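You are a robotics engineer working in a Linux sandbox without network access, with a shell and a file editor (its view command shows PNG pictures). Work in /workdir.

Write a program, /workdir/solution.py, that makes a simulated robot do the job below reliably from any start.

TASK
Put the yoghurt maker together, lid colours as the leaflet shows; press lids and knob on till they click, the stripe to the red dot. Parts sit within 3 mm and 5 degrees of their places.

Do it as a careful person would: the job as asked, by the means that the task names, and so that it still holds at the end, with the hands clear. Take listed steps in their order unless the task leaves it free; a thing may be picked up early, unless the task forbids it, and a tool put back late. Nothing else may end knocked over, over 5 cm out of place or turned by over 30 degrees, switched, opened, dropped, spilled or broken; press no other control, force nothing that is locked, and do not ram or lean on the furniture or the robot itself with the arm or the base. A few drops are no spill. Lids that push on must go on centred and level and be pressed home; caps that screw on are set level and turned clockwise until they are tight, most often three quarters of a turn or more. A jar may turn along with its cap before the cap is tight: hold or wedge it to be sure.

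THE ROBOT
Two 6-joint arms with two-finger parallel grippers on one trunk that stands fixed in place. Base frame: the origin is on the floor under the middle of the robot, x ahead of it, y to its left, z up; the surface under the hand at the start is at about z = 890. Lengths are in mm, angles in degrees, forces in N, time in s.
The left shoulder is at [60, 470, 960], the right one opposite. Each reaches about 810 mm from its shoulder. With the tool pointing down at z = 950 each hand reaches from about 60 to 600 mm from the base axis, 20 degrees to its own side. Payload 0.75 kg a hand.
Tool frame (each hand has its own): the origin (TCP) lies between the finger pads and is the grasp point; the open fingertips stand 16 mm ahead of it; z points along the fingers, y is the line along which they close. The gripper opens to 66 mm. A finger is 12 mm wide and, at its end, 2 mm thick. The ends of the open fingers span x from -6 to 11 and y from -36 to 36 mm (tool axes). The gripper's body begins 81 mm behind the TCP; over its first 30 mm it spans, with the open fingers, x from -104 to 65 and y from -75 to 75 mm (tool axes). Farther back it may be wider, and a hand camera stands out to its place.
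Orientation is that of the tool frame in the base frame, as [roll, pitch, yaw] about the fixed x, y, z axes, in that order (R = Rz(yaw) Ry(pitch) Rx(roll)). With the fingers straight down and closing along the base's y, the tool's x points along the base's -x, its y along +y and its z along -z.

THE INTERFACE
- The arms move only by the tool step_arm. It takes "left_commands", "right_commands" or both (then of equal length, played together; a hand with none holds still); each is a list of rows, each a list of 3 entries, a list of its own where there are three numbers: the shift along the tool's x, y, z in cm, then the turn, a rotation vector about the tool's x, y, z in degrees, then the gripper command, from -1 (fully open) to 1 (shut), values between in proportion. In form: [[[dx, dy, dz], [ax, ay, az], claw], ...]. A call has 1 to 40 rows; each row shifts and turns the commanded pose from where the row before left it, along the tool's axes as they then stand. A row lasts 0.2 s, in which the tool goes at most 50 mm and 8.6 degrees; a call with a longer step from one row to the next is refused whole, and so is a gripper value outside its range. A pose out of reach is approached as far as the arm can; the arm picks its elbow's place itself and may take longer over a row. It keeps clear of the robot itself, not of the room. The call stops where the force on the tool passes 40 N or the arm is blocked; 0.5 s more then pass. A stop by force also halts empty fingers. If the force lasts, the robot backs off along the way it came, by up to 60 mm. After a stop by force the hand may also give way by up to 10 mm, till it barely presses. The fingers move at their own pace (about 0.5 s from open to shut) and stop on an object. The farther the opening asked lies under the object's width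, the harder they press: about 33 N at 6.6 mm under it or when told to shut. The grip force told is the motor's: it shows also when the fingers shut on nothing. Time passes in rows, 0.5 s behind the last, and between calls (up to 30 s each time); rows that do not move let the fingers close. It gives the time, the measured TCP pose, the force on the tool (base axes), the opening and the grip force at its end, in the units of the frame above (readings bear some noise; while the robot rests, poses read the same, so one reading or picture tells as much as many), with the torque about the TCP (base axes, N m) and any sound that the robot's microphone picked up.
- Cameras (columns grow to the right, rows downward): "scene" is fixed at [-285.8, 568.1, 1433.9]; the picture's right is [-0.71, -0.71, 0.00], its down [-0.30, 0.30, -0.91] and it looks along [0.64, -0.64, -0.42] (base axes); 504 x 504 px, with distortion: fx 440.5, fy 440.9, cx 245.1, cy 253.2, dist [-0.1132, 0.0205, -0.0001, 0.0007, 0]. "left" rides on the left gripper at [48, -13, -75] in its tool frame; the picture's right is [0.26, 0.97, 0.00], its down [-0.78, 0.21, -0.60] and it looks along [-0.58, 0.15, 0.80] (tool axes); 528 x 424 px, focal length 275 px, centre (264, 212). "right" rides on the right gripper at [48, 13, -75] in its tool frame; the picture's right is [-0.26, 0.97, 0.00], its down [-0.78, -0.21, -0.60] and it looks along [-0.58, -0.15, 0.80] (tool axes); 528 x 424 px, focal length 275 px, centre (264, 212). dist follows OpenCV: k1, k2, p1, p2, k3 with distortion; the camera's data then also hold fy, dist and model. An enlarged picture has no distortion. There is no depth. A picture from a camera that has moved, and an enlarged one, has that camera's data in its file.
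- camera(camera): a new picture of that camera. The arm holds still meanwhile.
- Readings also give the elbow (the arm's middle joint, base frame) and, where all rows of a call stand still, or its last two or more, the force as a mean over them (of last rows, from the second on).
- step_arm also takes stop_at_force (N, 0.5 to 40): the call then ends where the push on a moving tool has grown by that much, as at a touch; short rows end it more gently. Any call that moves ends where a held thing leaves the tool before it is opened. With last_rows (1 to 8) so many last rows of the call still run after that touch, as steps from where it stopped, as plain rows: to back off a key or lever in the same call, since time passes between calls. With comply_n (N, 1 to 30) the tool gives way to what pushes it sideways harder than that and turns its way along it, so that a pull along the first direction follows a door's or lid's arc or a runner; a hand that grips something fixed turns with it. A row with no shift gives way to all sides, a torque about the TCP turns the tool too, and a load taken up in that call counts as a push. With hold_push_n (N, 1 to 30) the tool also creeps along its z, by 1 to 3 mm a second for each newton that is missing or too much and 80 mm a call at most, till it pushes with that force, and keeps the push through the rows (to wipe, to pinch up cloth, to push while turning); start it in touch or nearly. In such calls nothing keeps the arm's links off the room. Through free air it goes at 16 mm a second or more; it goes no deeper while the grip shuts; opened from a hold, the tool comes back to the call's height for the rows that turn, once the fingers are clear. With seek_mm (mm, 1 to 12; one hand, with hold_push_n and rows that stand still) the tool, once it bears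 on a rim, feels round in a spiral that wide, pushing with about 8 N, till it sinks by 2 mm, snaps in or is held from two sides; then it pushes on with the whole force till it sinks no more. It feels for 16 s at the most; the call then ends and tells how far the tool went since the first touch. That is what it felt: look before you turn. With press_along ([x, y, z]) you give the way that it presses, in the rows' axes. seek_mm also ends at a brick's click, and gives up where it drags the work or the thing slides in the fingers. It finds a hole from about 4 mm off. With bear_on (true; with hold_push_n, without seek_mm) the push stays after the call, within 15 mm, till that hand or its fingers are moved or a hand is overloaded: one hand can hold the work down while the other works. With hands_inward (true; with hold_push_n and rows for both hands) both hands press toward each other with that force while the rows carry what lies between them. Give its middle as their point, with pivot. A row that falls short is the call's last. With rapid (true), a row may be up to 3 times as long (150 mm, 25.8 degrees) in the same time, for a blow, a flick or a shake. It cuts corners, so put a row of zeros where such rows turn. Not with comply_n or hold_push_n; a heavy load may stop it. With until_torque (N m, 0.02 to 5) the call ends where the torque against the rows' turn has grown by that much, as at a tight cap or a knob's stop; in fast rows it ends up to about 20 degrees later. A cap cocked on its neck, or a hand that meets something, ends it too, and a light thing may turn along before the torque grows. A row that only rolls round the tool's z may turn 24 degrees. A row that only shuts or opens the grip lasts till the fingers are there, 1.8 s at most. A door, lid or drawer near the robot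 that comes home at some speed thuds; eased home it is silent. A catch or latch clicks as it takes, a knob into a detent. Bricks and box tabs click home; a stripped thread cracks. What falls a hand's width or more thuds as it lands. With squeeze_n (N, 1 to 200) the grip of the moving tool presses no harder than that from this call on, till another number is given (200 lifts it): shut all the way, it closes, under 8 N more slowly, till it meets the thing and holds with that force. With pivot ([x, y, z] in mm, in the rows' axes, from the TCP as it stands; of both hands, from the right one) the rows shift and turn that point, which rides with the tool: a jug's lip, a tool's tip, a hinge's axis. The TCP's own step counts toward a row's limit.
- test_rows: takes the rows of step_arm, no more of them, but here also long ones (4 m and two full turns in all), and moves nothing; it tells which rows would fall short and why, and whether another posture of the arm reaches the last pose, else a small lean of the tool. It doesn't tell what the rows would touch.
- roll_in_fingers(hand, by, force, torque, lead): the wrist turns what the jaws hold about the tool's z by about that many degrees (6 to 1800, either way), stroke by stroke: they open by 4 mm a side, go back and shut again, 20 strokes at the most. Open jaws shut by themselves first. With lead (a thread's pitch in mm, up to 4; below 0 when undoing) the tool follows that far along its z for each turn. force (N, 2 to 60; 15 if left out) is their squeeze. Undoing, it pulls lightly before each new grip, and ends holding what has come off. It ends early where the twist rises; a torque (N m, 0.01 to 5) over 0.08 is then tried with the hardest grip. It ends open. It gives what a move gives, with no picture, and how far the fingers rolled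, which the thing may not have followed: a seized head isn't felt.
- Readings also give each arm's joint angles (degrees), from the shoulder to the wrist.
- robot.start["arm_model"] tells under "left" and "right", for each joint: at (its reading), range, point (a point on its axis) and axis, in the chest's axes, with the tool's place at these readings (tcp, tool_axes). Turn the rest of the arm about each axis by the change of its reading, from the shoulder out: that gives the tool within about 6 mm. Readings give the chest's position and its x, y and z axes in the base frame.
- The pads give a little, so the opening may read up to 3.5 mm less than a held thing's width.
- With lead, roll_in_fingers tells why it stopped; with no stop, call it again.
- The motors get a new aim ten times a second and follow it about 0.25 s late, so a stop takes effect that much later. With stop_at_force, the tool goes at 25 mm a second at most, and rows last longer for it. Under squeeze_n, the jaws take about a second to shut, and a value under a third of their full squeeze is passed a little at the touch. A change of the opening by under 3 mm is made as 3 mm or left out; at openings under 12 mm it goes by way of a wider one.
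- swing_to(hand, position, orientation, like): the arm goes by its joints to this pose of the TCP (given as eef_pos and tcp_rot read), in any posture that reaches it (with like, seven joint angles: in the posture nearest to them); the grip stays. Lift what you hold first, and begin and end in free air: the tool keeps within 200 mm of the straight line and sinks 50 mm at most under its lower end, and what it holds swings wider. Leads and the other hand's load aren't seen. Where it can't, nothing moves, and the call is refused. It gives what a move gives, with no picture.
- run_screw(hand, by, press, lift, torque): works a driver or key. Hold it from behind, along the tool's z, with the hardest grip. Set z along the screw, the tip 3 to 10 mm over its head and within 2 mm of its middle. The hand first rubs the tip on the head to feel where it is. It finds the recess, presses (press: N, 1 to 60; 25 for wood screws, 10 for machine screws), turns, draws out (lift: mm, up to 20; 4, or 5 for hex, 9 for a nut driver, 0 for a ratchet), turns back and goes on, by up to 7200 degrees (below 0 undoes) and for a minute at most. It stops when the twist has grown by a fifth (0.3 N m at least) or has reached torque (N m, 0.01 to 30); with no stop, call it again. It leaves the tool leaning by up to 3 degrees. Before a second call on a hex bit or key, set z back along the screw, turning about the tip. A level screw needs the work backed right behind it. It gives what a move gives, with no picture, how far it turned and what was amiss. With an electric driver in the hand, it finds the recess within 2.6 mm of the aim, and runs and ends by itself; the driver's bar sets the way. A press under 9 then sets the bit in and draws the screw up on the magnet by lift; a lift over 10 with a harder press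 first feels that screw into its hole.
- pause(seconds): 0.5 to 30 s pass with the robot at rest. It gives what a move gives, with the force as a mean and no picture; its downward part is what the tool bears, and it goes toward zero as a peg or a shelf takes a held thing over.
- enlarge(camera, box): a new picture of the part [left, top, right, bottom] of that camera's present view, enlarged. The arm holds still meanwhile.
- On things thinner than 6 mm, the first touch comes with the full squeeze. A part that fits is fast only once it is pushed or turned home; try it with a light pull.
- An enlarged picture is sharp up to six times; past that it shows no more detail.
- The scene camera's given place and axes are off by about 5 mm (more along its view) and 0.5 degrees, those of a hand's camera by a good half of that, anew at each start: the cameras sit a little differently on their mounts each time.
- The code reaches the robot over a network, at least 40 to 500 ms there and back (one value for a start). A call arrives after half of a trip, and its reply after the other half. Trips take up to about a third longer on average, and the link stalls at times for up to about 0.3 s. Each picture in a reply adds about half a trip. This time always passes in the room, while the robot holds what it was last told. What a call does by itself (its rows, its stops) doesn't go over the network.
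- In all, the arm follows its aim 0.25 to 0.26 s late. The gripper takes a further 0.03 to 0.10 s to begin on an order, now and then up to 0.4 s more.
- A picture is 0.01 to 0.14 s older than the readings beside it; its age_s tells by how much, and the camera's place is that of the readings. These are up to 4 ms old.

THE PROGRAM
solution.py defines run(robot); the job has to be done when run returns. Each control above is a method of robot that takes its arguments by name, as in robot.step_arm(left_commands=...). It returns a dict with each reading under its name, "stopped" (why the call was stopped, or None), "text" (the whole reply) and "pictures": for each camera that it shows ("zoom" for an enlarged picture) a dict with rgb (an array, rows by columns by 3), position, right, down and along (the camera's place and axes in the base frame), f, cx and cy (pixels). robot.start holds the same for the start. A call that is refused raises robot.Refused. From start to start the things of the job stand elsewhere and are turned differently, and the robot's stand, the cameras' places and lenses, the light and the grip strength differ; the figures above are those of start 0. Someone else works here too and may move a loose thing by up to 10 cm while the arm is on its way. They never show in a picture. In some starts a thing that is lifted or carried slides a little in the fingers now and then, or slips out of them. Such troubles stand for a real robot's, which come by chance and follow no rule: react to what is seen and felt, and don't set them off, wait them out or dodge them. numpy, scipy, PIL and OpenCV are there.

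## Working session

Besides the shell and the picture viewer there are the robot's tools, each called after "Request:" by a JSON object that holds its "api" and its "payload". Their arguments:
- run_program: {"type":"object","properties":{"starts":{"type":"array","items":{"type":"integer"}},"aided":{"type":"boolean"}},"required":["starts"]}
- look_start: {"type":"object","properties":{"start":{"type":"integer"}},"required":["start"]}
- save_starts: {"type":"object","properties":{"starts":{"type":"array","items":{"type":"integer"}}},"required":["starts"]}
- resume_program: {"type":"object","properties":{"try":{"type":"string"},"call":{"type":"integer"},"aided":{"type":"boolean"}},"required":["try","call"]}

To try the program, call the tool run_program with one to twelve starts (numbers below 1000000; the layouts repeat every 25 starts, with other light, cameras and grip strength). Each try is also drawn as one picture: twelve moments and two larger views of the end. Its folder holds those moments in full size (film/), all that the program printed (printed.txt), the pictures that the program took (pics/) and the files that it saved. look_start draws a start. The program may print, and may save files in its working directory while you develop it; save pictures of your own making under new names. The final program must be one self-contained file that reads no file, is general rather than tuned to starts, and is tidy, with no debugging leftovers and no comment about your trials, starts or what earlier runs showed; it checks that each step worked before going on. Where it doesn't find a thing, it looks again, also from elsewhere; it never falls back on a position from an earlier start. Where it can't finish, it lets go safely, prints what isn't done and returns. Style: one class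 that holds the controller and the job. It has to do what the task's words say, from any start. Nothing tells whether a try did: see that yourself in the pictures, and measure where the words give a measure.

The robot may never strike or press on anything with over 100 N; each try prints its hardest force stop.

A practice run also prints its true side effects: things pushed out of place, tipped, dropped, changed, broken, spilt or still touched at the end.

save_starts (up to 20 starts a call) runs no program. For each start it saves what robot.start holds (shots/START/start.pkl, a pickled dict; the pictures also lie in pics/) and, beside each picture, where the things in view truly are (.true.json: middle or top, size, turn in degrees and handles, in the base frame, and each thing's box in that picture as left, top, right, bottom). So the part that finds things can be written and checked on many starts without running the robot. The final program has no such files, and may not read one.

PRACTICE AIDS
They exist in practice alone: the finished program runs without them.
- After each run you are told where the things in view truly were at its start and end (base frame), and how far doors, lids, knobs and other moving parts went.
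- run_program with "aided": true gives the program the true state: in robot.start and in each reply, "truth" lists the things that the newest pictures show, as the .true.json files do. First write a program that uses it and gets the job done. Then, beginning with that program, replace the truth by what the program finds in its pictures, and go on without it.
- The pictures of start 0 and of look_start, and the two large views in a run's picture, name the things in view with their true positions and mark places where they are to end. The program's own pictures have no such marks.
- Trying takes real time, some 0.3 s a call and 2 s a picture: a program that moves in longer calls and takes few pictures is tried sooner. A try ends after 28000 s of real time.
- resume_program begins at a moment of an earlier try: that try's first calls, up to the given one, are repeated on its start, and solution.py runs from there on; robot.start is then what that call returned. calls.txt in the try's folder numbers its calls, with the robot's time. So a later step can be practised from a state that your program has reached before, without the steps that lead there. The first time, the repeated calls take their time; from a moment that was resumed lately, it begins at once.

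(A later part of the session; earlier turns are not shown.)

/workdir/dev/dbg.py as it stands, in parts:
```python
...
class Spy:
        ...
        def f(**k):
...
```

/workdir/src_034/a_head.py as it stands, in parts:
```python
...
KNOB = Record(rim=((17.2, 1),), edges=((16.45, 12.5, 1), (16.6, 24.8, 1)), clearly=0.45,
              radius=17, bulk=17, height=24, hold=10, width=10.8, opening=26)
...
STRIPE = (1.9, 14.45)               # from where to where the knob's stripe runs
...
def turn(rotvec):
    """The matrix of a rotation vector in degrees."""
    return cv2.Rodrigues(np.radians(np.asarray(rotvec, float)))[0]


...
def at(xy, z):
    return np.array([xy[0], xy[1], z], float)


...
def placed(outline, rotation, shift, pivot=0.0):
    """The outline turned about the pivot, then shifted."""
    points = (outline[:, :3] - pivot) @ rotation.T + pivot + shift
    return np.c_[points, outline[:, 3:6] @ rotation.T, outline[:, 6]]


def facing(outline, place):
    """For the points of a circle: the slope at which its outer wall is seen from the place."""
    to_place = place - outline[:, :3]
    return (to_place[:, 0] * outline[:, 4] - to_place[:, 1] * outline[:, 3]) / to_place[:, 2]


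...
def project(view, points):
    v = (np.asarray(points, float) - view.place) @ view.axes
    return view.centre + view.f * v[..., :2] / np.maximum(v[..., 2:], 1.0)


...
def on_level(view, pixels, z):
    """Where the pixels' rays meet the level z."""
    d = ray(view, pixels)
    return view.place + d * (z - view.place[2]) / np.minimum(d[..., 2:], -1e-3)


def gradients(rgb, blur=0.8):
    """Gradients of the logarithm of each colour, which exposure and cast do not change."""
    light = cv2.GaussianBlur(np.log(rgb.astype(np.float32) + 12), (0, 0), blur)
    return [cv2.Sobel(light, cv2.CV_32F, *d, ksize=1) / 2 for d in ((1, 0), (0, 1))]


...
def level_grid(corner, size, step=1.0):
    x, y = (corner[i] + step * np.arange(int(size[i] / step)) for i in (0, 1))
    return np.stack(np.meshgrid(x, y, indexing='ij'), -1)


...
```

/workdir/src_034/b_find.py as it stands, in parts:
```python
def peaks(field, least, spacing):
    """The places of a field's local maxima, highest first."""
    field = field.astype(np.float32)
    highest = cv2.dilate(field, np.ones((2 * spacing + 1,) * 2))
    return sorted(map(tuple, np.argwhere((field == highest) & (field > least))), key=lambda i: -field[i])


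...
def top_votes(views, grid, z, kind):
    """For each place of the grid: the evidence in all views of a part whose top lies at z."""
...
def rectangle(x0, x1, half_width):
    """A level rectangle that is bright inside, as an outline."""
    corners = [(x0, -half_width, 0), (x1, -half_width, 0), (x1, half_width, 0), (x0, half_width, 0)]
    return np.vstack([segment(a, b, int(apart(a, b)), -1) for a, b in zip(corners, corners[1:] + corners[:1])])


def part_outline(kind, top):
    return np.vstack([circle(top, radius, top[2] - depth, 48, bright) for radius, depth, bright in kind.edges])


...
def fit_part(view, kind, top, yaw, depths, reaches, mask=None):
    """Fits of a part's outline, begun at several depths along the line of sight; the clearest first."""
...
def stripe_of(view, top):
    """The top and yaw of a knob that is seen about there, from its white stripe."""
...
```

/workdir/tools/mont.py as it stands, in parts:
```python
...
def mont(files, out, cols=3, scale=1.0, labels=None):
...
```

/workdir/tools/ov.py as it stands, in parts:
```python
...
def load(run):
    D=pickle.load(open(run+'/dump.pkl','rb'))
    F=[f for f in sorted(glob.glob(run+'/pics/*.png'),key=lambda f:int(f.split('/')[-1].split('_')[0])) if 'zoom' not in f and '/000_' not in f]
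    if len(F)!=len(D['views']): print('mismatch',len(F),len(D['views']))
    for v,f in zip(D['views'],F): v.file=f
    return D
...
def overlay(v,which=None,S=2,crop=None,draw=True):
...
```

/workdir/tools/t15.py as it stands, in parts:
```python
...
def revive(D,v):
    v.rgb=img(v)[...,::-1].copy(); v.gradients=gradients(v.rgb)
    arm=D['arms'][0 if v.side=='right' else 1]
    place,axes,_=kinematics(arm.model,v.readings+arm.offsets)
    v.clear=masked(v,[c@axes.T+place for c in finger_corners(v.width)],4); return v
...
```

```bash
cd /workdir && cat /tmp/kn.py; cat tools/t15.py | head -60; cat dev/dbg.py; ls runs | tail -30
```

```text
import sys,re,glob; sys.path.insert(0,'/workdir/tools')
from t15 import *
def stripe_bearing(view, top):
    grid = level_grid((-20, -20), (40, 40), 0.5)
    light = sample(view.rgb, project(view, top + raised_grid(grid, 0))).mean(-1)
    ridge = cv2.GaussianBlur(cv2.morphologyEx(light, cv2.MORPH_TOPHAT, np.ones((9, 9))), (0, 0), 1.6)
    ridge[np.linalg.norm(grid, axis=2) > 12] = 0
    return bearing((np.maximum(ridge - 0.6 * ridge.max(), 0)[..., None] * grid).sum((0, 1)))
def meas(view,top,new):
    border=95; grid=level_grid(top[:2]-border,(2*border,2*border)); near=np.linalg.norm(grid-top[:2],axis=2)<45
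    votes=top_votes([view],grid,top[2],KNOB); best=None
    for i in peaks(votes*near,0.15,12)[:3]:
        t=at(grid[i],top[2])
        fit=fit_part(view,KNOB,*(stripe_of(view,t) if new else (t,stripe_bearing(view,t))),(-4,0,4,8),[3])[0]
        if fit.score>0.45: return fit
        best=best or fit
    return best
tot=np.zeros(3)
for log in sorted(glob.glob('/workdir/runs/0[23]*/log.txt')):
    run=log.rsplit('/',1)[0]
    L=[l for l in open(log) if 'measure knob' in l]
    if not L or int(run.split('/')[-1][:3])<22: continue
    try: D=load(run)
    except Exception as e: print(run,e); continue
    out=[]
    for l in L:
        c=int(l[1:].split()[0]); m=re.search(r'\[ *([-\d.]+) +([-\d.]+) +([-\d.]+) *\]',l[l.index('knob'):])
        top=np.array(list(map(float,m.groups())))
        v=revive(D,[v for v in D['views'] if v.call==c][0])
        r=[[],[]]
        for dz in (-8,-4,6):
            for new in (0,1):
                f=meas(v,top+[0,0,dz],new); r[new].append(f)
        tot+=[3,sum(f is not None and f.score>0.45 for f in r[0]),sum(f is not None and f.score>0.45 for f in r[1])]
        out.append('%d %.2f>%.2f(%.0f,%.1f)'%(c,*(min(f.score if f else 0 for f in x) for x in r),max(abs(wrap(f.yaw-max(r[0]+r[1],key=lambda f:f.score if f else 0).yaw)) if f else 999 for f in r[1]),max(apart(f.top,top) if f else 99 for f in r[1])))
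    print(run.split('/')[-1],*out)
print(tot)
import sys; sys.path.insert(0,'/workdir/tools')
from ov import *
import time
def revive(D,v):
    v.rgb=img(v)[...,::-1].copy(); v.gradients=gradients(v.rgb)
    arm=D['arms'][0 if v.side=='right' else 1]
    place,axes,_=kinematics(arm.model,v.readings+arm.offsets)
    v.clear=masked(v,[c@axes.T+place for c in finger_corners(v.width)],4); return v
if __name__=='__main__':
  ims=[]
  for r,groups,c,m in (('027_start9',((187,197),(330,341),(343,354),(356,366)),(539,-259,919),158),('026_start0',((212,222),(286,296),(300,313),(322,334)),(633,-451,919),-83)):
    D=load('/workdir/runs/'+r)
    for a,b in groups:
        V=[revive(D,v) for v in D['views'] if a<=v.call<=b][-6:]
        grid=level_grid((295,-680),(620,800)); t=time.time()
        votes,yaws=lying_votes(V,grid,919)
        votes*=np.linalg.norm(grid-D['arms'][0].base.centre[:2],axis=2)>130
        print(r,len(V),'%.1fs'%(time.time()-t),[(*grid[i].astype(int).tolist(),round(float(votes[i]),2),int(yaws[i])) for i in peaks(votes,0.15,22)[:8]])
        for v in []:
            if apart(v.place,c)<150:
                out=[]
                for y in (m,m+180):
                    f=fit_part(v,LYING,np.array(c)+25*UP,y,(0,),(3,8))[0]; out.append('%.2f/%.2f %s %.0f'%(f.score,f.seen,f.top.round(),f.yaw))
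                print('   ',v.call,out)


import pickle, time, traceback
np.set_printoptions(linewidth=250, suppress=True, precision=2)
LOG=open('log.txt','w'); VIEWS=[]; MOVES=[]; TRUTH=[None]; CALLS=[0]; CLOCK=[0]; KNOWN={}
def say(*a): print('[%d %.0f]'%(CALLS[0],CLOCK[0]),*a,file=LOG,flush=True)
class Spy:
    def __init__(s,r): s._r=r; s.start=r.start; s.Refused=r.Refused; s.last=None; t=r.start.get('truth') or []; [KNOWN.setdefault(x['name'],[]).append(np.array(x['centre'])) for x in (t['things'] if isinstance(t,dict) else t)]
    def __getattr__(s,n):
        def f(**k):
            r=getattr(s._r,n)(**k); CALLS[0]+=1; CLOCK[0]=r.get('clock',CLOCK[0])
            if 'right_eef_pos' in r: s.last=r
            if r.get('truth') is not None: TRUTH[0]=r['truth']['things'] if isinstance(r['truth'],dict) else r['truth']
            if r.get('truth') is not None:
                for t in TRUTH[0]:
                    o=KNOWN.setdefault(t['name'],[])
                    if not any(np.linalg.norm(np.array(t['centre'])-c)<8 for c in o):
                        if CALLS[0]>1 and t['foot_top_z'][0]<900 and (len(o)>=(7 if t['name']=='yoghurt jar' else 1)): say('  #NEWPLACE',t['name'],t['centre'],t['yaw'],t['tilt'])
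                        o.append(np.array(t['centre']))
            ex=[l for l in r['text'].split('\n') if l and not l.startswith(('left_','right_','chest','clock')) and 'joints allow' not in l] if n not in('camera','enlarge') else []
            if ex: say('  TEXT',n,ex)
            return r
        return f
def tnear(name,p):
    T=[t for t in TRUTH[0] or [] if name in t['name']]
    if not T: return ''
    t=min(T,key=lambda t:apart(t['centre'],p)); return 'TRUE %s %s yaw %s tilt %s z %s'%(t['name'][-9:],t['centre'][:2],t['yaw'],t['tilt'],t['foot_top_z'])
KN={id(LYING):'yoghurt jar',id(JAR):'yoghurt jar',id(LID):'lid',id(KNOB):'knob',id(COVER):'cover',id(WELL):'base'}
FITS=[]
_fo=fit_outline
def fit_outline(view,outline,*a,**k):
    f=_fo(view,outline,*a,**k); FITS.append(f)
    if hasattr(view,'fits'): view.fits.append((((outline[:,:3]-a[0])@f.turn.T+a[0]+f.shift).astype(np.float32),f.score,view.place.copy(),view.axes.copy()))
    return f
def fits():
    s=' '.join('%.2f'%f.score for f in FITS); FITS.clear(); return s
_dp=drift_of_print
def drift_of_print(*a):
    r=_dp(*a); say(' drift',r); return r
class Debug(YoghurtMaker):
    def look(s,arm):
        v=super().look(arm); v.fits=[]; v.call=CALLS[0]; v.side=arm.name; v.truth=TRUTH[0]; v.width=arm.width; VIEWS.append(v)
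        if len(VIEWS)>8:
            o=VIEWS[-9]
            for k in('gradients','clear','beside_fingers','rgb'): vars(o).pop(k,None)
        if FITS: say('   fits',fits())
        return v
    def glide(s,arm,goal,speed=40,free=True,force=np.zeros(3)):
        q0=arm.joints.copy(); ex=arm.extra_lag.copy(); super().glide(arm,goal,speed,free,force)
        MOVES.append(dict(call=CALLS[0],side=arm.name,q0=q0,goal=goal,q=arm.joints.copy(),aim=arm.aim+arm.offsets,free=free,ex=ex,held=bool(arm.held),p=s.where(arm),pg=s.where(arm,PAD,goal),sh=arm.shoulder,F=s.robot.last[arm.name+'_ft_force']))
    def hover(s,arm,place,up,height,point=PAD,azimuth=None,tolerance=0.6):
        c=CALLS[0]; super().hover(arm,place,up,height,point,azimuth,tolerance)
        say(' hover',place,'calls',CALLS[0]-c,'miss',(s.where(arm,point,s.swung(arm,arm.joints,place[2],point))-place)[:2],'h %.1f'%(s.where(arm,point)[2]-place[2]),'tilt %.0f'%np.degrees(np.arccos(-up[2])),fits())
        s.place=place
    def lower(s,arm,z,point=PAD,tries=2):
        c=CALLS[0]; r=super().lower(arm,z,point,tries); say(' lower',arm.name,KN[id(arm.held.kind)].split()[-1] if arm.held else 'none','calls',CALLS[0]-c,'above %.1f'%r,'miss',(s.where(arm,point)-s.place)[:2],'F',s.robot.last[arm.name+'_ft_force']); return r
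    def press(s,arm,forces):
        p=s.where(arm,TIP); pl=s.play
        def play(a,aims,**k): pl(a,aims,**k); say('  press moved',s.where(arm,TIP)-p,'F',s.robot.last[arm.name+'_ft_force'],s.clicked)
        s.play=play
        try: super().press(arm,forces)
        finally: del s.play
    def grip(s,arm,opening):
        p=s.where(arm); super().grip(arm,opening)
        if opening==0: say(' grip',arm.width,'moved',s.where(arm)-p)
    def measure(s,view,part,within):
        t=part.top.copy(); r=super().measure(view,part,within); say(' measure',KN[id(part.kind)],'LYING %.0f'%part.yaw if part.kind is LYING else '',r,part.top,'d',part.top-t,fits(),tnear(KN[id(part.kind)],part.top)); return r
    def measure_load(s,arm,view):
        t=arm.held.top.copy()
        try: return super().measure_load(arm,view)
        finally: p=s.where(arm,arm.held.top); say(' load',arm.held.top,'d',arm.held.top-t,'at',p,fits(),tnear(KN[id(arm.held.kind)],p))
    def land(s,arm,place,depth,tolerance,azimuth=None):
        c=CALLS[0]; r=super().land(arm,place,depth,tolerance,azimuth); say(' land',KN[id(arm.held.kind)],r,'calls',CALLS[0]-c); return r
    def fit_base(s,view,base,*a):
        r=s.seen=super().fit_base(view,base,*a); tb=[t for t in TRUTH[0] or [] if 'base' in t['name']]
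        say(' base',r and (r.centre,round(r.yaw,1),turn_of(r.axes)[:2]),fits(),*[('TRUE',t['centre'][:2]+30*heading(t['yaw']+90)[:2],t['yaw']+90) for t in tb]); return r
    def release(s,arm):
        say(' release foot',s.where(arm,s.foot(arm))); return super().release(arm)
    def inspect(s,arm,part,within):
        r=super().inspect(arm,part,within); say(' spot',r,getattr(part,'yaw',0)-arm.base.yaw); return r
    def calibrate(s,arm):
        super().calibrate(arm); say(' calib',arm.offsets,arm.base.centre,'lens',arm.lens[0]-arm.mount[0])
    def survey(s,arm):
        super().survey(arm); say('survey',arm.name,{k:[(*p.top[:2].astype(int).tolist(),*['L'][:p.kind is LYING]) for p in v] for k,v in arm.parts.items()})
    def roomiest(s,arm,place,opening,attitudes):
        n=[0]
        def cnt():
            for a in attitudes: n[0]+=1; yield a
        up,az=super().roomiest(arm,place,opening,cnt())
        if n[0]>1 or up[0]<0.5: say(' roomiest tried',n[0],'up',up,'az-radial %.0f'%wrap(az-bearing(place-arm.shoulder)))
        return up,az
    def attempt(s,what,step,*a):
        say('==',what); return super().attempt(what,step,*a)
    def recover(s):
        say('!! SETBACK',traceback.format_exc().strip().split('\n')[-1]); super().recover()
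def run(robot):
    job=Debug(Spy(robot)); t=time.process_time()
    try: job.work()
    finally:
        for v in VIEWS:
            for k in('gradients','clear','beside_fingers','rgb'): vars(v).pop(k,None)
        pickle.dump(dict(views=VIEWS,moves=MOVES,arms=[job.right,job.left]),open('dump.pkl','wb')); say('end cpu',time.process_time()-t,job.plan)
032_start16
032_start8
033_start1
033_start5
034_start117
034_start118
034_start119
034_start120
034_start121
034_start122
034_start123
034_start124
034_start125
034_start126
035_start118
035_start119
035_start123
035_start125
036_start218
036_start219
036_start227
036_start228
036_start229
036_start230
036_start231
036_start232
036_start234
036_start235
036_start236
036_start237
```

```bash
cd /workdir && for r in 219 229 231; do echo "--- $r"; awk '/== the knob/{p=1} /== the cover/{p=0} p' runs/036_start$r/log.txt | grep -E "measure|SETBACK|lower|grip|load" | cut -c1-260; done; cat tools/ov3.py; cat tools/ov.py | head -30
```

```text
--- 219
[502 881]  measure knob  True [ 455.94 -308.8   913.58] d [ 1.94  3.2  -4.42] 0.72 0.74 0.75 0.74 TRUE imer knob [456.0, -311.0] yaw -102.0 tilt 0 z [894.0, 918.0]
[506 892]  measure knob  True [ 461.31 -312.6   909.27] d [ 5.37 -3.81 -4.31] 0.66 0.65 0.63 0.66 TRUE imer knob [456.0, -311.0] yaw -102.0 tilt 0 z [894.0, 918.0]
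[508 894]  measure knob  True [ 459.41 -312.24  913.69] d [-1.9   0.36  4.43] 0.68 0.67 0.66 0.65 TRUE imer knob [456.0, -311.0] yaw -102.0 tilt 0 z [894.0, 918.0]
[512 901]  lower right none calls 2 above 6.0 miss [1.77 0.8 ] F [-8.0, -1.7, 9.6]
[512 901] !! SETBACK RuntimeError: the fingers did not shut on the part
[530 937]  measure knob  True [ 455.75 -309.07  916.38] d [ 2.75  0.93 -1.62] 0.74 0.74 0.74 0.73 TRUE imer knob [456.0, -311.0] yaw -102.0 tilt 0 z [894.0, 918.0]
[534 948]  measure knob  True [ 456.34 -310.5   919.19] d [ 0.59 -1.43  2.81] 0.67 0.65 0.63 0.62 TRUE imer knob [456.0, -311.0] yaw -102.0 tilt 0 z [894.0, 918.0]
[536 950]  measure knob  True [ 456.16 -310.06  919.73] d [-0.18  0.43  0.54] 0.70 0.69 0.68 0.67 TRUE imer knob [456.0, -311.0] yaw -102.0 tilt 0 z [894.0, 918.0]
[540 957]  lower right none calls 1 above 0.2 miss [0.34 0.59] F [-2.3, -1.3, 4.8]
[541 959]  grip 10.9 moved [ 0.12 -0.01 -0.21]
[545 966]  load [2.31 0.28 0.5 ] d [-0.62  0.28 -1.54] at [ 346.11  -77.21 1044.43] 0.69 0.69 0.71 0.71 0.69 0.69 0.52 0.64 0.60 0.60 0.56 0.57 
[556 979]  load [1.67 0.49 1.78] d [-0.64  0.2   1.29] at [327.37 -50.24 965.06] 0.62 0.62 0.76 0.76 0.74 0.74 0.71 0.71 0.71 0.71 0.67 0.67 TRUE imer knob [328.0, -51.0] yaw -87.0 tilt 2 z [938.0, 964.0]
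[557 981]  lower right knob calls 1 above 0.5 miss [1.24 1.35] F [-10.4, -15.5, -2.0]
[565 991]  load [1.76 0.4  1.97] d [ 0.09 -0.08  0.19] at [326.26 -51.07 964.58] 0.73 0.73 0.75 0.75 0.74 0.74 0.69 0.69 0.68 0.68 0.65 0.64 TRUE imer knob [327.0, -52.0] yaw -86.0 tilt 1 z [938.0, 963.0]
[567 994]  lower right knob calls 2 above 1.6 miss [0.3  0.18] F [-1.8, -3.2, 3.3]
[573 1002]  measure knob  True [327.2  -50.94 945.38] d [-0.15 -1.03 -0.58] 0.80 0.80 0.80 0.78 
--- 229
[491 1013]  measure knob  True [ 456.92 -317.5   917.73] d [ 0.92  0.5  -0.27] 0.70 0.71 0.71 0.69 
[496 1032]  measure knob  True [ 456.87 -317.72  921.06] d [-0.05 -0.22  3.33] 0.65 0.65 0.64 0.65 
[498 1034]  measure knob  True [ 459.45 -311.99  911.26] d [ 2.58  5.73 -9.8 ] 0.63 0.63 0.63 0.63 
[506 1050]  lower right none calls 2 above 8.1 miss [ 1.97 -0.01] F [-14.2, -5.0, 9.3]
[506 1050] !! SETBACK RuntimeError: the fingers did not shut on the part
[525 1098]  measure knob  True [ 457.74 -317.05  916.22] d [ 1.74 -1.05 -1.78] 0.76 0.77 0.77 0.75 
[530 1116]  measure knob  True [ 460.05 -312.13  910.05] d [ 2.31  4.92 -6.17] 0.62 0.63 0.65 0.65 
[532 1118]  measure knob  True [ 459.47 -312.76  913.27] d [-0.57 -0.63  3.22] 0.61 0.60 0.60 0.59 
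[541 1136]  lower right none calls 2 above 6.3 miss [1.71 1.37] F [-5.4, -2.0, 8.4]
[541 1136] !! SETBACK RuntimeError: the fingers did not shut on the part
[559 1181]  measure knob  True [ 457.49 -317.41  917.72] d [ 1.49 -3.41 -0.28] 0.77 0.77 0.77 0.76 
[564 1199]  measure knob  True [ 457.52 -317.95  921.74] d [ 0.03 -0.53  4.02] 0.66 0.66 0.61 0.62 
[566 1201]  measure knob  True [ 457.77 -317.27  920.39] d [ 0.24  0.67 -1.35] 0.67 0.67 0.67 0.66 
[568 1207]  lower right none calls 1 above -0.2 miss [0.72 0.11] F [-7.5, -3.0, -0.2]
[569 1209]  grip 10.8 moved [ 0.   0.1 -0.1]
[573 1219]  load [3.76 0.52 0.67] d [ 0.89  0.52 -1.02] at [ 331.75  -49.58 1044.12] 0.78 0.78 0.78 0.78 0.76 0.76 0.66 0.62 0.64 0.65 0.61 0.61 
[578 1225]  load [3.31 0.48 2.11] d [-0.45 -0.03  1.43] at [313.78 -25.42 961.64] 0.65 0.56 0.73 0.73 0.72 0.73 0.67 0.67 0.67 0.66 0.62 0.61 
[579 1228]  lower right knob calls 1 above 0.5 miss [ 0.51 -0.06] F [-6.8, -12.4, -2.6]
[585 1238]  measure knob  True [313.95 -25.33 945.39] d [-0.25 -0.57  0.05] 0.80 0.80 0.79 0.77 
--- 231
[525 953]  measure knob  True [ 467.4  -294.84  915.13] d [ 3.4   4.16 -2.87] 0.80 0.81 0.81 0.80 
[529 965]  measure knob  False [ 467.4  -294.84  915.13] d [0. 0. 0.] 0.27 0.29 0.31 0.32 
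[529 965] !! SETBACK RuntimeError: the part is not where it was seen
[546 999]  measure knob  True [ 467.36 -295.1   914.6 ] d [ 1.36  2.9  -3.4 ] 0.75 0.76 0.77 0.76 
[550 1011]  measure knob  True [ 468.44 -298.33  918.91] d [ 1.08 -3.23  4.31] 0.26 0.27 0.28 0.30 0.74 0.73 0.72 0.68 
[552 1013]  measure knob  True [ 468.5  -297.82  918.96] d [0.06 0.5  0.05] 0.74 0.74 0.73 0.67 
[557 1022]  lower right none calls 1 above -0.1 miss [ 0.58 -0.06] F [-3.5, -1.3, 4.1]
[558 1023]  grip 10.8 moved [0.11 0.12 0.01]
[562 1031]  load [2.98 0.4  1.02] d [-0.33  0.4  -0.93] at [ 323.77  -66.64 1042.32] 0.76 0.76 0.77 0.77 0.75 0.74 0.61 0.61 0.60 0.53 0.58 0.57 
[571 1041]  load [2.63 0.69 1.44] d [-0.35  0.3   0.42] at [305.48 -39.85 966.51] 0.77 0.77 0.79 0.79 0.79 0.78 0.68 0.67 0.68 0.68 0.62 0.62 
[572 1043]  lower right knob calls 1 above 0.8 miss [0.03 0.48] F [-3.2, -5.3, 3.6]
[578 1052]  measure knob  True [305.89 -40.25 945.56] d [ 0.7  -2.31 -1.53] 0.81 0.81 0.82 0.79 
import sys; sys.path.insert(0,'/workdir/tools')
from ov import *
# ov3.py RUN:call,call ... [raw] : plain size overlays, three in a row
ims=[]
for a in sys.argv[1:]:
    if ':' not in a: continue
    run,calls=a.split(':'); D=load('/workdir/runs/'+run)
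    for c in calls.split(','):
        v=[v for v in D['views'] if v.call==int(c)][0]; im=img(v)
        cols=[(0,0,255),(0,255,0),(255,0,0),(0,255,255),(255,0,255),(255,255,0)]
        if 'raw' not in sys.argv:
            for i,(p,s,pl,ax) in enumerate(v.fits):
                for q in project(Record(**{**vars(v),'place':pl,'axes':ax}),p): cv2.circle(im,tuple(q.round().astype(int)),0 if len(p)>100 else 1,cols[i%6],-1)
        cv2.putText(im,run[-3:]+':'+c,(30,20),0,0.6,(0,0,255),2); ims.append(im)
mont(ims,'/workdir/view/a.png',min(3,len(ims)),1)
import sys,pickle,glob,numpy as np,cv2
sys.path.insert(0,'/workdir/tools')
from mont import mont
exec(open('/workdir/src/a_head.py').read()+open('/workdir/src/b_find.py').read())
def load(run):
    D=pickle.load(open(run+'/dump.pkl','rb'))
    F=[f for f in sorted(glob.glob(run+'/pics/*.png'),key=lambda f:int(f.split('/')[-1].split('_')[0])) if 'zoom' not in f and '/000_' not in f]
    if len(F)!=len(D['views']): print('mismatch',len(F),len(D['views']))
    for v,f in zip(D['views'],F): v.file=f
    return D
def img(v): return cv2.imread(v.file)
def overlay(v,which=None,S=2,crop=None,draw=True):
    im=cv2.resize(img(v),None,fx=S,fy=S,interpolation=cv2.INTER_CUBIC)
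    cols=[(0,0,255),(0,255,0),(255,0,0),(0,255,255),(255,0,255),(255,255,0)]
    for i,(p,s,pl,ax) in enumerate(v.fits):
        if not draw or which is not None and i not in which: continue
        w=Record(**{**vars(v),'place':pl,'axes':ax})
        for q in project(w,p): cv2.circle(im,tuple(((q+0.5)*S-0.5).round().astype(int)),0 if S<3 else 1,cols[i%6],-1)
    if crop: im=im[crop[1]*S:crop[3]*S,crop[0]*S:crop[2]*S]
    cv2.putText(im,str(v.call),(30,30),0,0.7,(0,0,255),2)
    return im
if __name__=='__main__':
    D=load(sys.argv[1]); calls=[int(a) for a in sys.argv[2:] if a.isdigit()]
    ims=[overlay(v,draw='raw' not in sys.argv) for v in D['views'] if v.call in calls]
    mont(ims,'/workdir/view/a.png',min(2,len(ims)),0.75 if len(ims)>2 else 1)
```

```bash
cd /workdir && cat > /tmp/kv.py <<'E'
import sys; sys.path.insert(0,'/workdir/tools')
from t15 import *
ims=[]
for a in sys.argv[1:]:
    run,calls=a.split(':'); D=load('/workdir/runs/'+run)
    for c in calls.split(','):
        v=[v for v in D['views'] if v.call==int(c)][0]
        best=max(v.fits,key=lambda f:f[1]); ctr=project(v,best[0].mean(0)).astype(int)
        x0,y0=max(ctr[0]-65,0),max(ctr[1]-65,0)
        k=[i for i,f in enumerate(v.fits) if f is best]
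        im=overlay(v,k,S=3,crop=(x0,y0,x0+130,y0+130)); im=cv2.resize(im,(390,390)); ims.append(im)
mont(ims,'/workdir/view/a.png',4,1)
E
python3 /tmp/kv.py 036_start219:506,508,534,536 036_start229:496,498,530,566 036_start231:529,550,552
```

```text
(no output)
```

View /workdir/view/a.png

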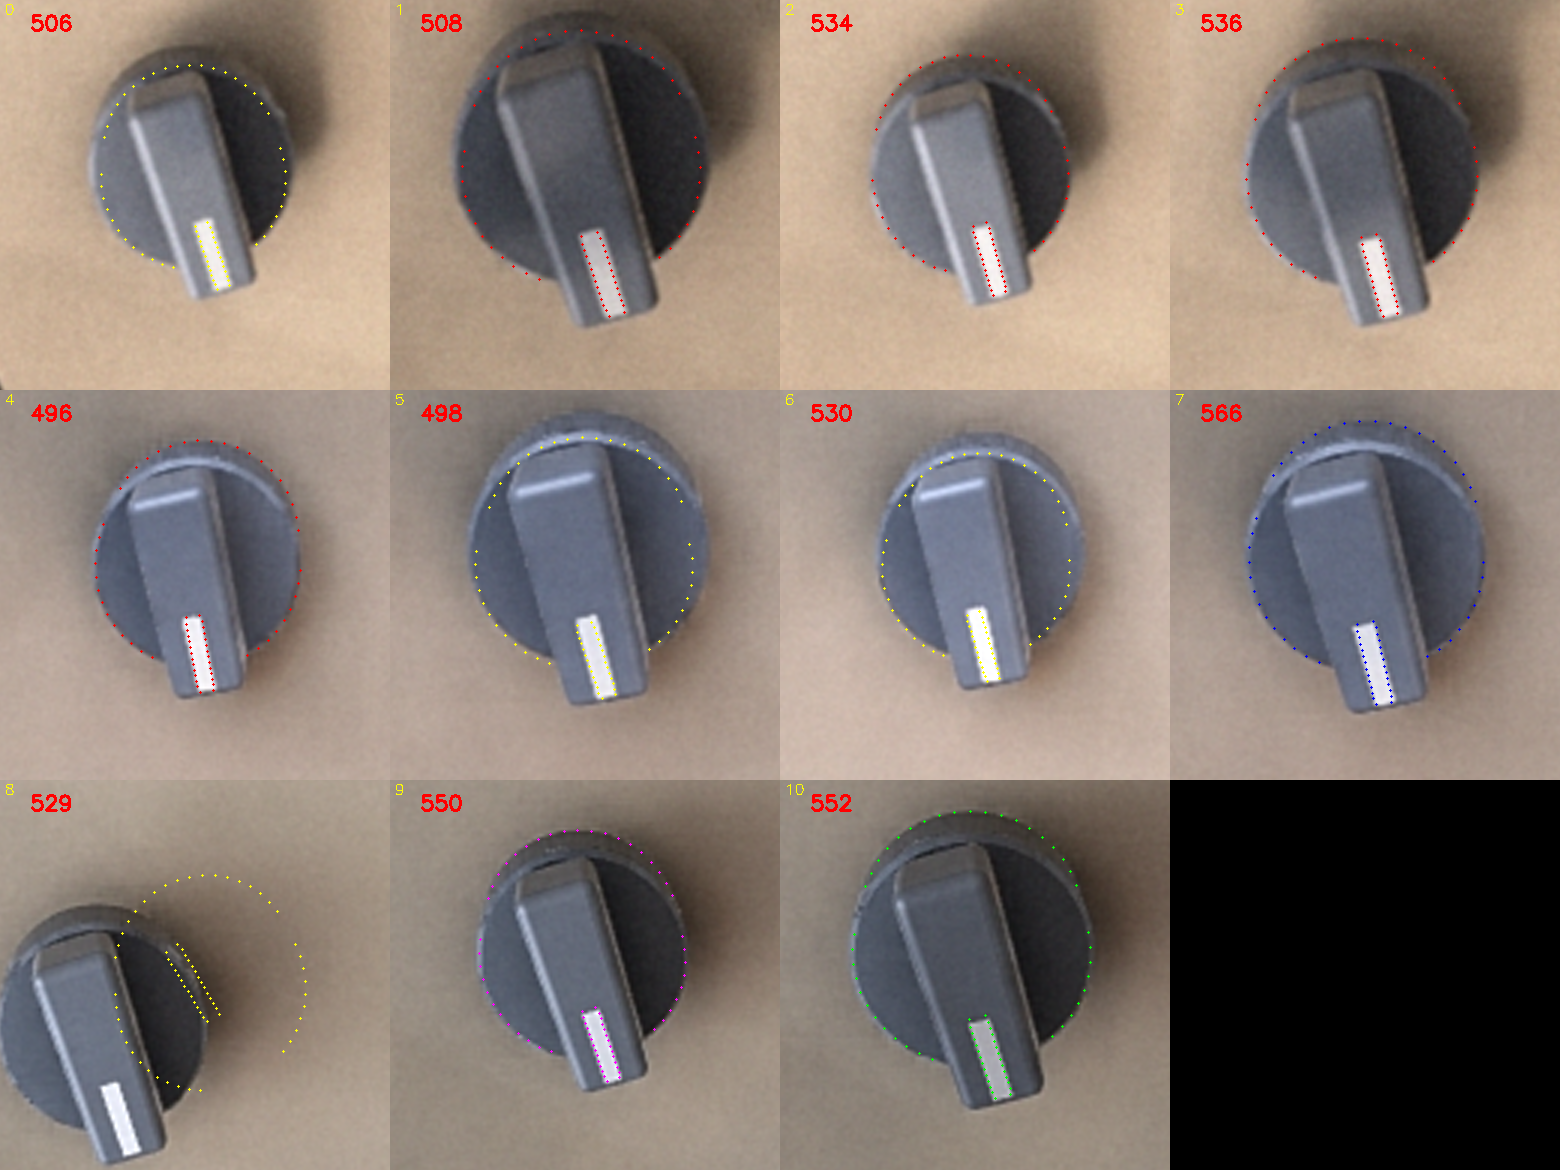

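```bash
cd /workdir && cat > /tmp/kd.py <<'E'
import sys; sys.path.insert(0,'/workdir/tools')
from t15 import *
np.set_printoptions(precision=1,suppress=True)
ims=[]
for run,c,top,true in (('036_start219',506,(455.94,-308.8,913.58),(456.3,-310.5,919.2)),('036_start229',498,(456.87,-317.72,921.06),(457.5,-317.6,921)),('036_start229',530,(457.74,-317.05,916.22),(457.5,-317.6,921)),('036_start231',529,(467.4,-294.84,915.13),(468.5,-298,919))):
    D=load('/workdir/runs/'+run); view=revive(D,[v for v in D['views'] if v.call==c][0]); top=np.array(top)
    border=95; grid=level_grid(top[:2]-border,(2*border,2*border)); near=np.linalg.norm(grid-top[:2],axis=2)<45
    votes=top_votes([view],grid,top[2],KNOB)
    ims.append(cv2.resize(cv2.cvtColor(np.clip(votes[65:125,65:125]*400,0,255).astype(np.uint8),cv2.COLOR_GRAY2BGR),(390,390)))
    print(run,c,'true',true,'cam',view.place)
    for i in peaks(votes*near,0.15,12)[:3]:
        t=at(grid[i],top[2]); s,y=stripe_of(view,t)
        print('  peak',t,'%.2f'%votes[i],'stripe',s,'%.0f'%y)
        for reach in (1.5,3,6):
          print('     ',reach,*['%d:%.2f z%.0f'%(d,f.score,f.top[2]) for d in (-12,-8,-4,0,4,8) for f in fit_part(view,KNOB,s,y,(d,),[reach])])
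mont(ims,'/workdir/view/a.png',4,1)
E
python3 /tmp/kd.py
```

```text
036_start219 506 true (456.3, -310.5, 919.2) cam [ 407.4 -290.7 1042.7]
  peak [ 453.9 -298.8  913.6] 0.79 stripe [ 459.6 -311.6  913.6] -13
      1.5 -12:0.67 z921 -8:0.67 z920 -4:0.66 z919 0:0.66 z911 4:0.67 z910 8:0.66 z909
      3 -12:0.67 z921 -8:0.67 z920 -4:0.66 z919 0:0.65 z917 4:0.63 z916 8:0.66 z909
      6 -12:0.67 z921 -8:0.67 z920 -4:0.66 z919 0:0.65 z917 4:0.63 z915 8:0.66 z909
  peak [ 473.9 -348.8  913.6] 0.18 stripe [ 471.2 -357.9  913.6] -17
      1.5 -12:0.04 z923 -8:0.04 z920 -4:0.04 z917 0:0.04 z914 4:0.05 z910 8:0.06 z907
      3 -12:0.03 z923 -8:0.04 z920 -4:0.04 z917 0:0.04 z914 4:0.05 z910 8:0.06 z907
      6 -12:0.04 z923 -8:0.04 z920 -4:0.04 z917 0:0.04 z914 4:0.05 z910 8:0.06 z907
  peak [ 454.9 -335.8  913.6] 0.17 stripe [ 451.8 -328.   913.6] 143
      1.5 -12:0.12 z925 -8:0.14 z921 -4:0.15 z918 0:0.15 z914 4:0.14 z910 8:0.15 z906
      3 -12:0.14 z925 -8:0.14 z921 -4:0.15 z918 0:0.15 z914 4:0.14 z911 8:0.14 z906
      6 -12:0.14 z925 -8:0.14 z921 -4:0.15 z918 0:0.15 z914 4:0.14 z911 8:0.14 z906
036_start229 498 true (457.5, -317.6, 921) cam [ 442.8 -362.2 1017. ]
  peak [ 456.9 -321.7  921.1] 0.72 stripe [ 457.3 -317.7  921.1] 90
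      1.5 -12:0.54 z927 -8:0.62 z922 -4:0.63 z921 0:0.63 z921 4:0.63 z920 8:0.64 z911
      3 -12:0.54 z927 -8:0.62 z922 -4:0.63 z921 0:0.63 z921 4:0.63 z920 8:0.63 z911
      6 -12:0.54 z927 -8:0.62 z922 -4:0.63 z921 0:0.63 z921 4:0.61 z912 8:0.63 z911
036_start229 530 true (457.5, -317.6, 921) cam [ 439.6 -362.7 1042.8]
  peak [ 458.7 -309.1  916.2] 0.77 stripe [ 458.5 -315.2  916.2] 90
      1.5 -12:0.62 z923 -8:0.62 z922 -4:0.62 z921 0:0.62 z920 4:0.65 z911 8:0.65 z910
      3 -12:0.62 z923 -8:0.62 z922 -4:0.62 z921 0:0.63 z912 4:0.65 z911 8:0.65 z910
      6 -12:0.61 z923 -8:0.62 z922 -4:0.62 z921 0:0.63 z912 4:0.65 z911 8:0.65 z910
036_start231 529 true (468.5, -298, 919) cam [ 417.8 -283.3 1039.6]
  peak [ 466.4 -278.8  915.1] 0.83 stripe [ 465.4 -280.1  915.1] -158
      1.5 -12:0.24 z926 -8:0.26 z921 -4:0.27 z918 0:0.29 z914 4:0.31 z910 8:0.32 z907
      3 -12:0.24 z926 -8:0.24 z923 -4:0.27 z918 0:0.29 z914 4:0.31 z910 8:0.32 z907
      6 -12:0.24 z925 -8:0.24 z923 -4:0.27 z918 0:0.29 z913 4:0.30 z910 8:0.32 z907
```

View /workdir/view/a.png

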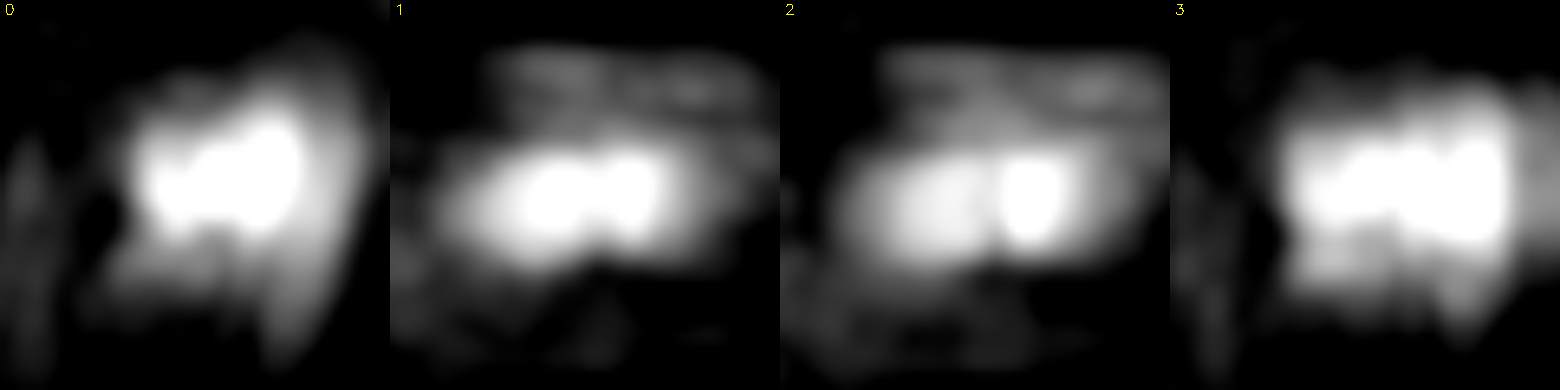

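```bash
cd /workdir && python3 tools/ov3.py 036_start231:529,550 036_start219:506 raw && cp view/a.png view/b.png
```

```text
(no output)
```

View /workdir/view/b.png

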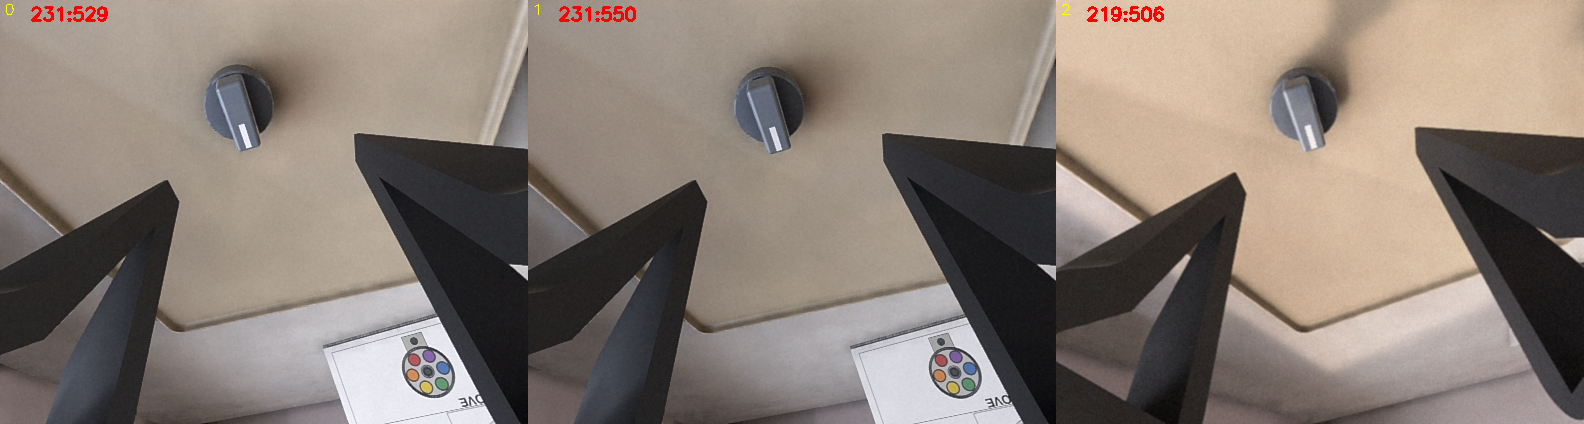

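```bash
cd /workdir && cat > /tmp/kset.py <<'E'
import sys,re,glob; sys.path.insert(0,'/workdir/tools')
from t15 import *
S=[]
for log in sorted(glob.glob('/workdir/runs/0[23]*/log.txt')):
    run=log.rsplit('/',1)[0]
    L=[l for l in open(log) if 'measure knob' in l]
    if not L or int(run.split('/')[-1][:3])<22: continue
    try: D=load(run)
    except Exception as e: print(run,e); continue
    for l in L:
        c=int(l[1:].split()[0]); m=re.search(r'\[ *([-\d.]+) +([-\d.]+) +([-\d.]+) *\]',l[l.index('knob'):])
        top=np.array(list(map(float,m.groups())))
        v=revive(D,[v for v in D['views'] if v.call==c][0]); v.fits=None; v.truth=None; v.gradients=None
        t=re.search(r'TRUE imer knob \[([-\d.]+), ([-\d.]+)\] yaw ([-\d.]+)',l)
        S.append((run.split('/')[-1],c,top,v,t and np.array(list(map(float,t.groups()))),' True ' in l))
pickle.dump(S,open('/tmp/kset.pkl','wb')); print(len(S))
E
python3 /tmp/kset.py; nproc
cat > /tmp/k2.py <<'E'
import sys; sys.path.insert(0,'/workdir/tools')
from t15 import *
from multiprocessing import Pool
cv2.setNumThreads(1)
S=pickle.load(open('/tmp/kset.pkl','rb'))
def outline2(top,yaw,place,mode):
    upper, lower = np.split(part_outline(KNOB, top), 2)
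    parts=[upper[facing(upper, place) < 0], lower[facing(lower, place) >= 0]]
    if mode&1: parts.append(upper[facing(upper, place) >= 0.1]*[1,1,1,1,1,1,0])
    disc = np.vstack(parts)
    sight = place - disc[:, :3]
    over_bar = (disc[:, :3] + sight * (top[2] - disc[:, 2:3]) / sight[:, 2:] - top) @ turn([0, 0, yaw])
    disc = disc[(np.abs(over_bar[:, :2]) > [17, 7]).any(1)]
    if mode&2: disc[:,6]=0
    return np.vstack([disc, placed(rectangle(*STRIPE, 1.25), turn([0, 0, yaw]), top)])
def one(s):
    run,c,top,v,true,ok=s; v.gradients=gradients(v.rgb)
    lvl=918. if top[2]<935 else 945.
    t=on_level(v,project(v,top),lvl); st,yaw=stripe_of(v,t); out=[]
    for mode in range(4):
        globals()['knob_outline']=lambda a,b,c: outline2(a,b,c,mode)
        out.append([(f.score,f.top[2]-lvl) for d in (-12,-8,-4,0,4,8,12) for f in fit_part(v,KNOB,st,yaw,(d,),[3])])
    return run,c,ok,np.degrees(np.arccos(-v.axes[2,2])),lvl,np.array(out)
R=Pool().map(one,S); pickle.dump(R,open('/tmp/k2.pkl','wb'))
for mode in range(4):
    z=np.array([r[5][mode][r[5][mode][:,0].argmax()] for r in R if r[2]])
    print(mode,'score pct',np.percentile(z[:,0],[0,5,50]).round(2),'dz hist',np.histogram(z[:,1],[-20,-7,-5,-3,-1,1,3,5,7,20])[0])
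E
python3 /tmp/k2.py
```

```text
171
2
0 score pct [0.63 0.66 0.74] dz hist [ 2  2  8  6 29 47 57  6  3]
1 score pct [0.63 0.66 0.74] dz hist [ 2  2  8  6 29 47 57  6  3]
2 score pct [0.63 0.66 0.74] dz hist [ 2  2  8  6 29 47 57  6  3]
3 score pct [0.63 0.66 0.74] dz hist [ 2  2  8  6 29 47 57  6  3]
```

```bash
cd /workdir && sed -i "s/globals()\['knob_outline'\]/fit_part.__globals__['knob_outline']/" /tmp/k2.py && cat >> /tmp/k2.py <<'E'
for mode in range(4):
  for name,sel in (('tilted',lambda r:r[4]<930 and r[3]<25),('upright',lambda r:r[4]<930 and r[3]>=25),('in base',lambda r:r[4]>930)):
    A=np.array([r[5][mode] for r in R if r[2] and sel(r)])
    best=A[np.arange(len(A)),A[...,0].argmax(1),1]
    print(mode,name,len(A),'best',np.percentile(best,[0,5,50,95,100]).round(1),'| start -4',np.percentile(A[:,2,1],[0,5,50,95,100]).round(1),'| start 0',np.percentile(A[:,3,1],[0,5,50,95,100]).round(1))
E
python3 /tmp/k2.py
```

```text
0 score pct [0.63 0.66 0.74] dz hist [ 2  2  8  6 29 47 57  6  3]
1 score pct [0.62 0.64 0.73] dz hist [ 0  2  8  6 26 70 38  7  3]
2 score pct [0.68 0.7  0.77] dz hist [ 0  1  7  3 28 57 57  7  0]
3 score pct [0.63 0.66 0.75] dz hist [ 0  1  7  4 24 74 42  8  0]
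0 tilted 49 best [-5.8 -4.5  0.6  4.4  7. ] | start -4 [-1.7 -0.9  2.2  4.1  5.9] | start 0 [-3.2 -2.7  0.6  2.5  4.7]
0 upright 80 best [-7.5  0.   3.4  6.3  9.6] | start -4 [0.1 1.5 3.1 5.1 7.4] | start 0 [-6.  -0.4  2.4  4.2  5.6]
0 in base 31 best [-3.1 -1.2  1.4  2.6  3. ] | start -4 [-0.3  0.3  1.8  2.9  3. ] | start 0 [-1.6 -0.8  0.9  1.8  1.9]
1 tilted 49 best [-5.8 -4.5  0.6  4.4  7. ] | start -4 [-1.7 -0.9  2.2  4.1  5.9] | start 0 [-3.2 -2.7  0.6  2.5  4.7]
1 upright 80 best [-0.9  0.9  2.6  6.   9.7] | start -4 [-0.2  0.9  2.7  4.8  5.9] | start 0 [-0.9  0.2  2.   3.8  4.6]
1 in base 31 best [-3.6 -1.1  1.7  4.4  4.9] | start -4 [-0.   1.1  2.   3.1  3.2] | start 0 [-1.3  0.   1.1  2.1  2.2]
2 tilted 49 best [-5.6 -4.5  0.9  5.1  7. ] | start -4 [0.1 0.5 2.5 4.2 5.7] | start 0 [-2.  -1.6  0.7  2.7  4.4]
2 upright 80 best [-0.2  1.4  3.3  4.9  6.1] | start -4 [0.5 1.7 3.1 4.2 5.3] | start 0 [-3.2 -2.3  2.3  3.5  4.1]
2 in base 31 best [-3.1 -0.4  1.5  3.3  4.2] | start -4 [-0.2  0.4  1.8  2.8  3.1] | start 0 [-1.5 -0.8  1.   1.8  2.1]
3 tilted 49 best [-5.6 -4.5  0.9  5.1  7. ] | start -4 [0.1 0.5 2.5 4.2 5.7] | start 0 [-2.  -1.6  0.7  2.7  4.4]
3 upright 80 best [-0.5  0.8  2.6  4.7  5.9] | start -4 [0.2 1.3 2.7 4.  4.7] | start 0 [-0.5  0.7  2.   3.2  3.5]
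3 in base 31 best [-3.6 -0.8  1.7  4.5  5. ] | start -4 [0.1 1.1 2.  3.2 3.3] | start 0 [-1.2  0.   1.1  2.2  2.3]
```

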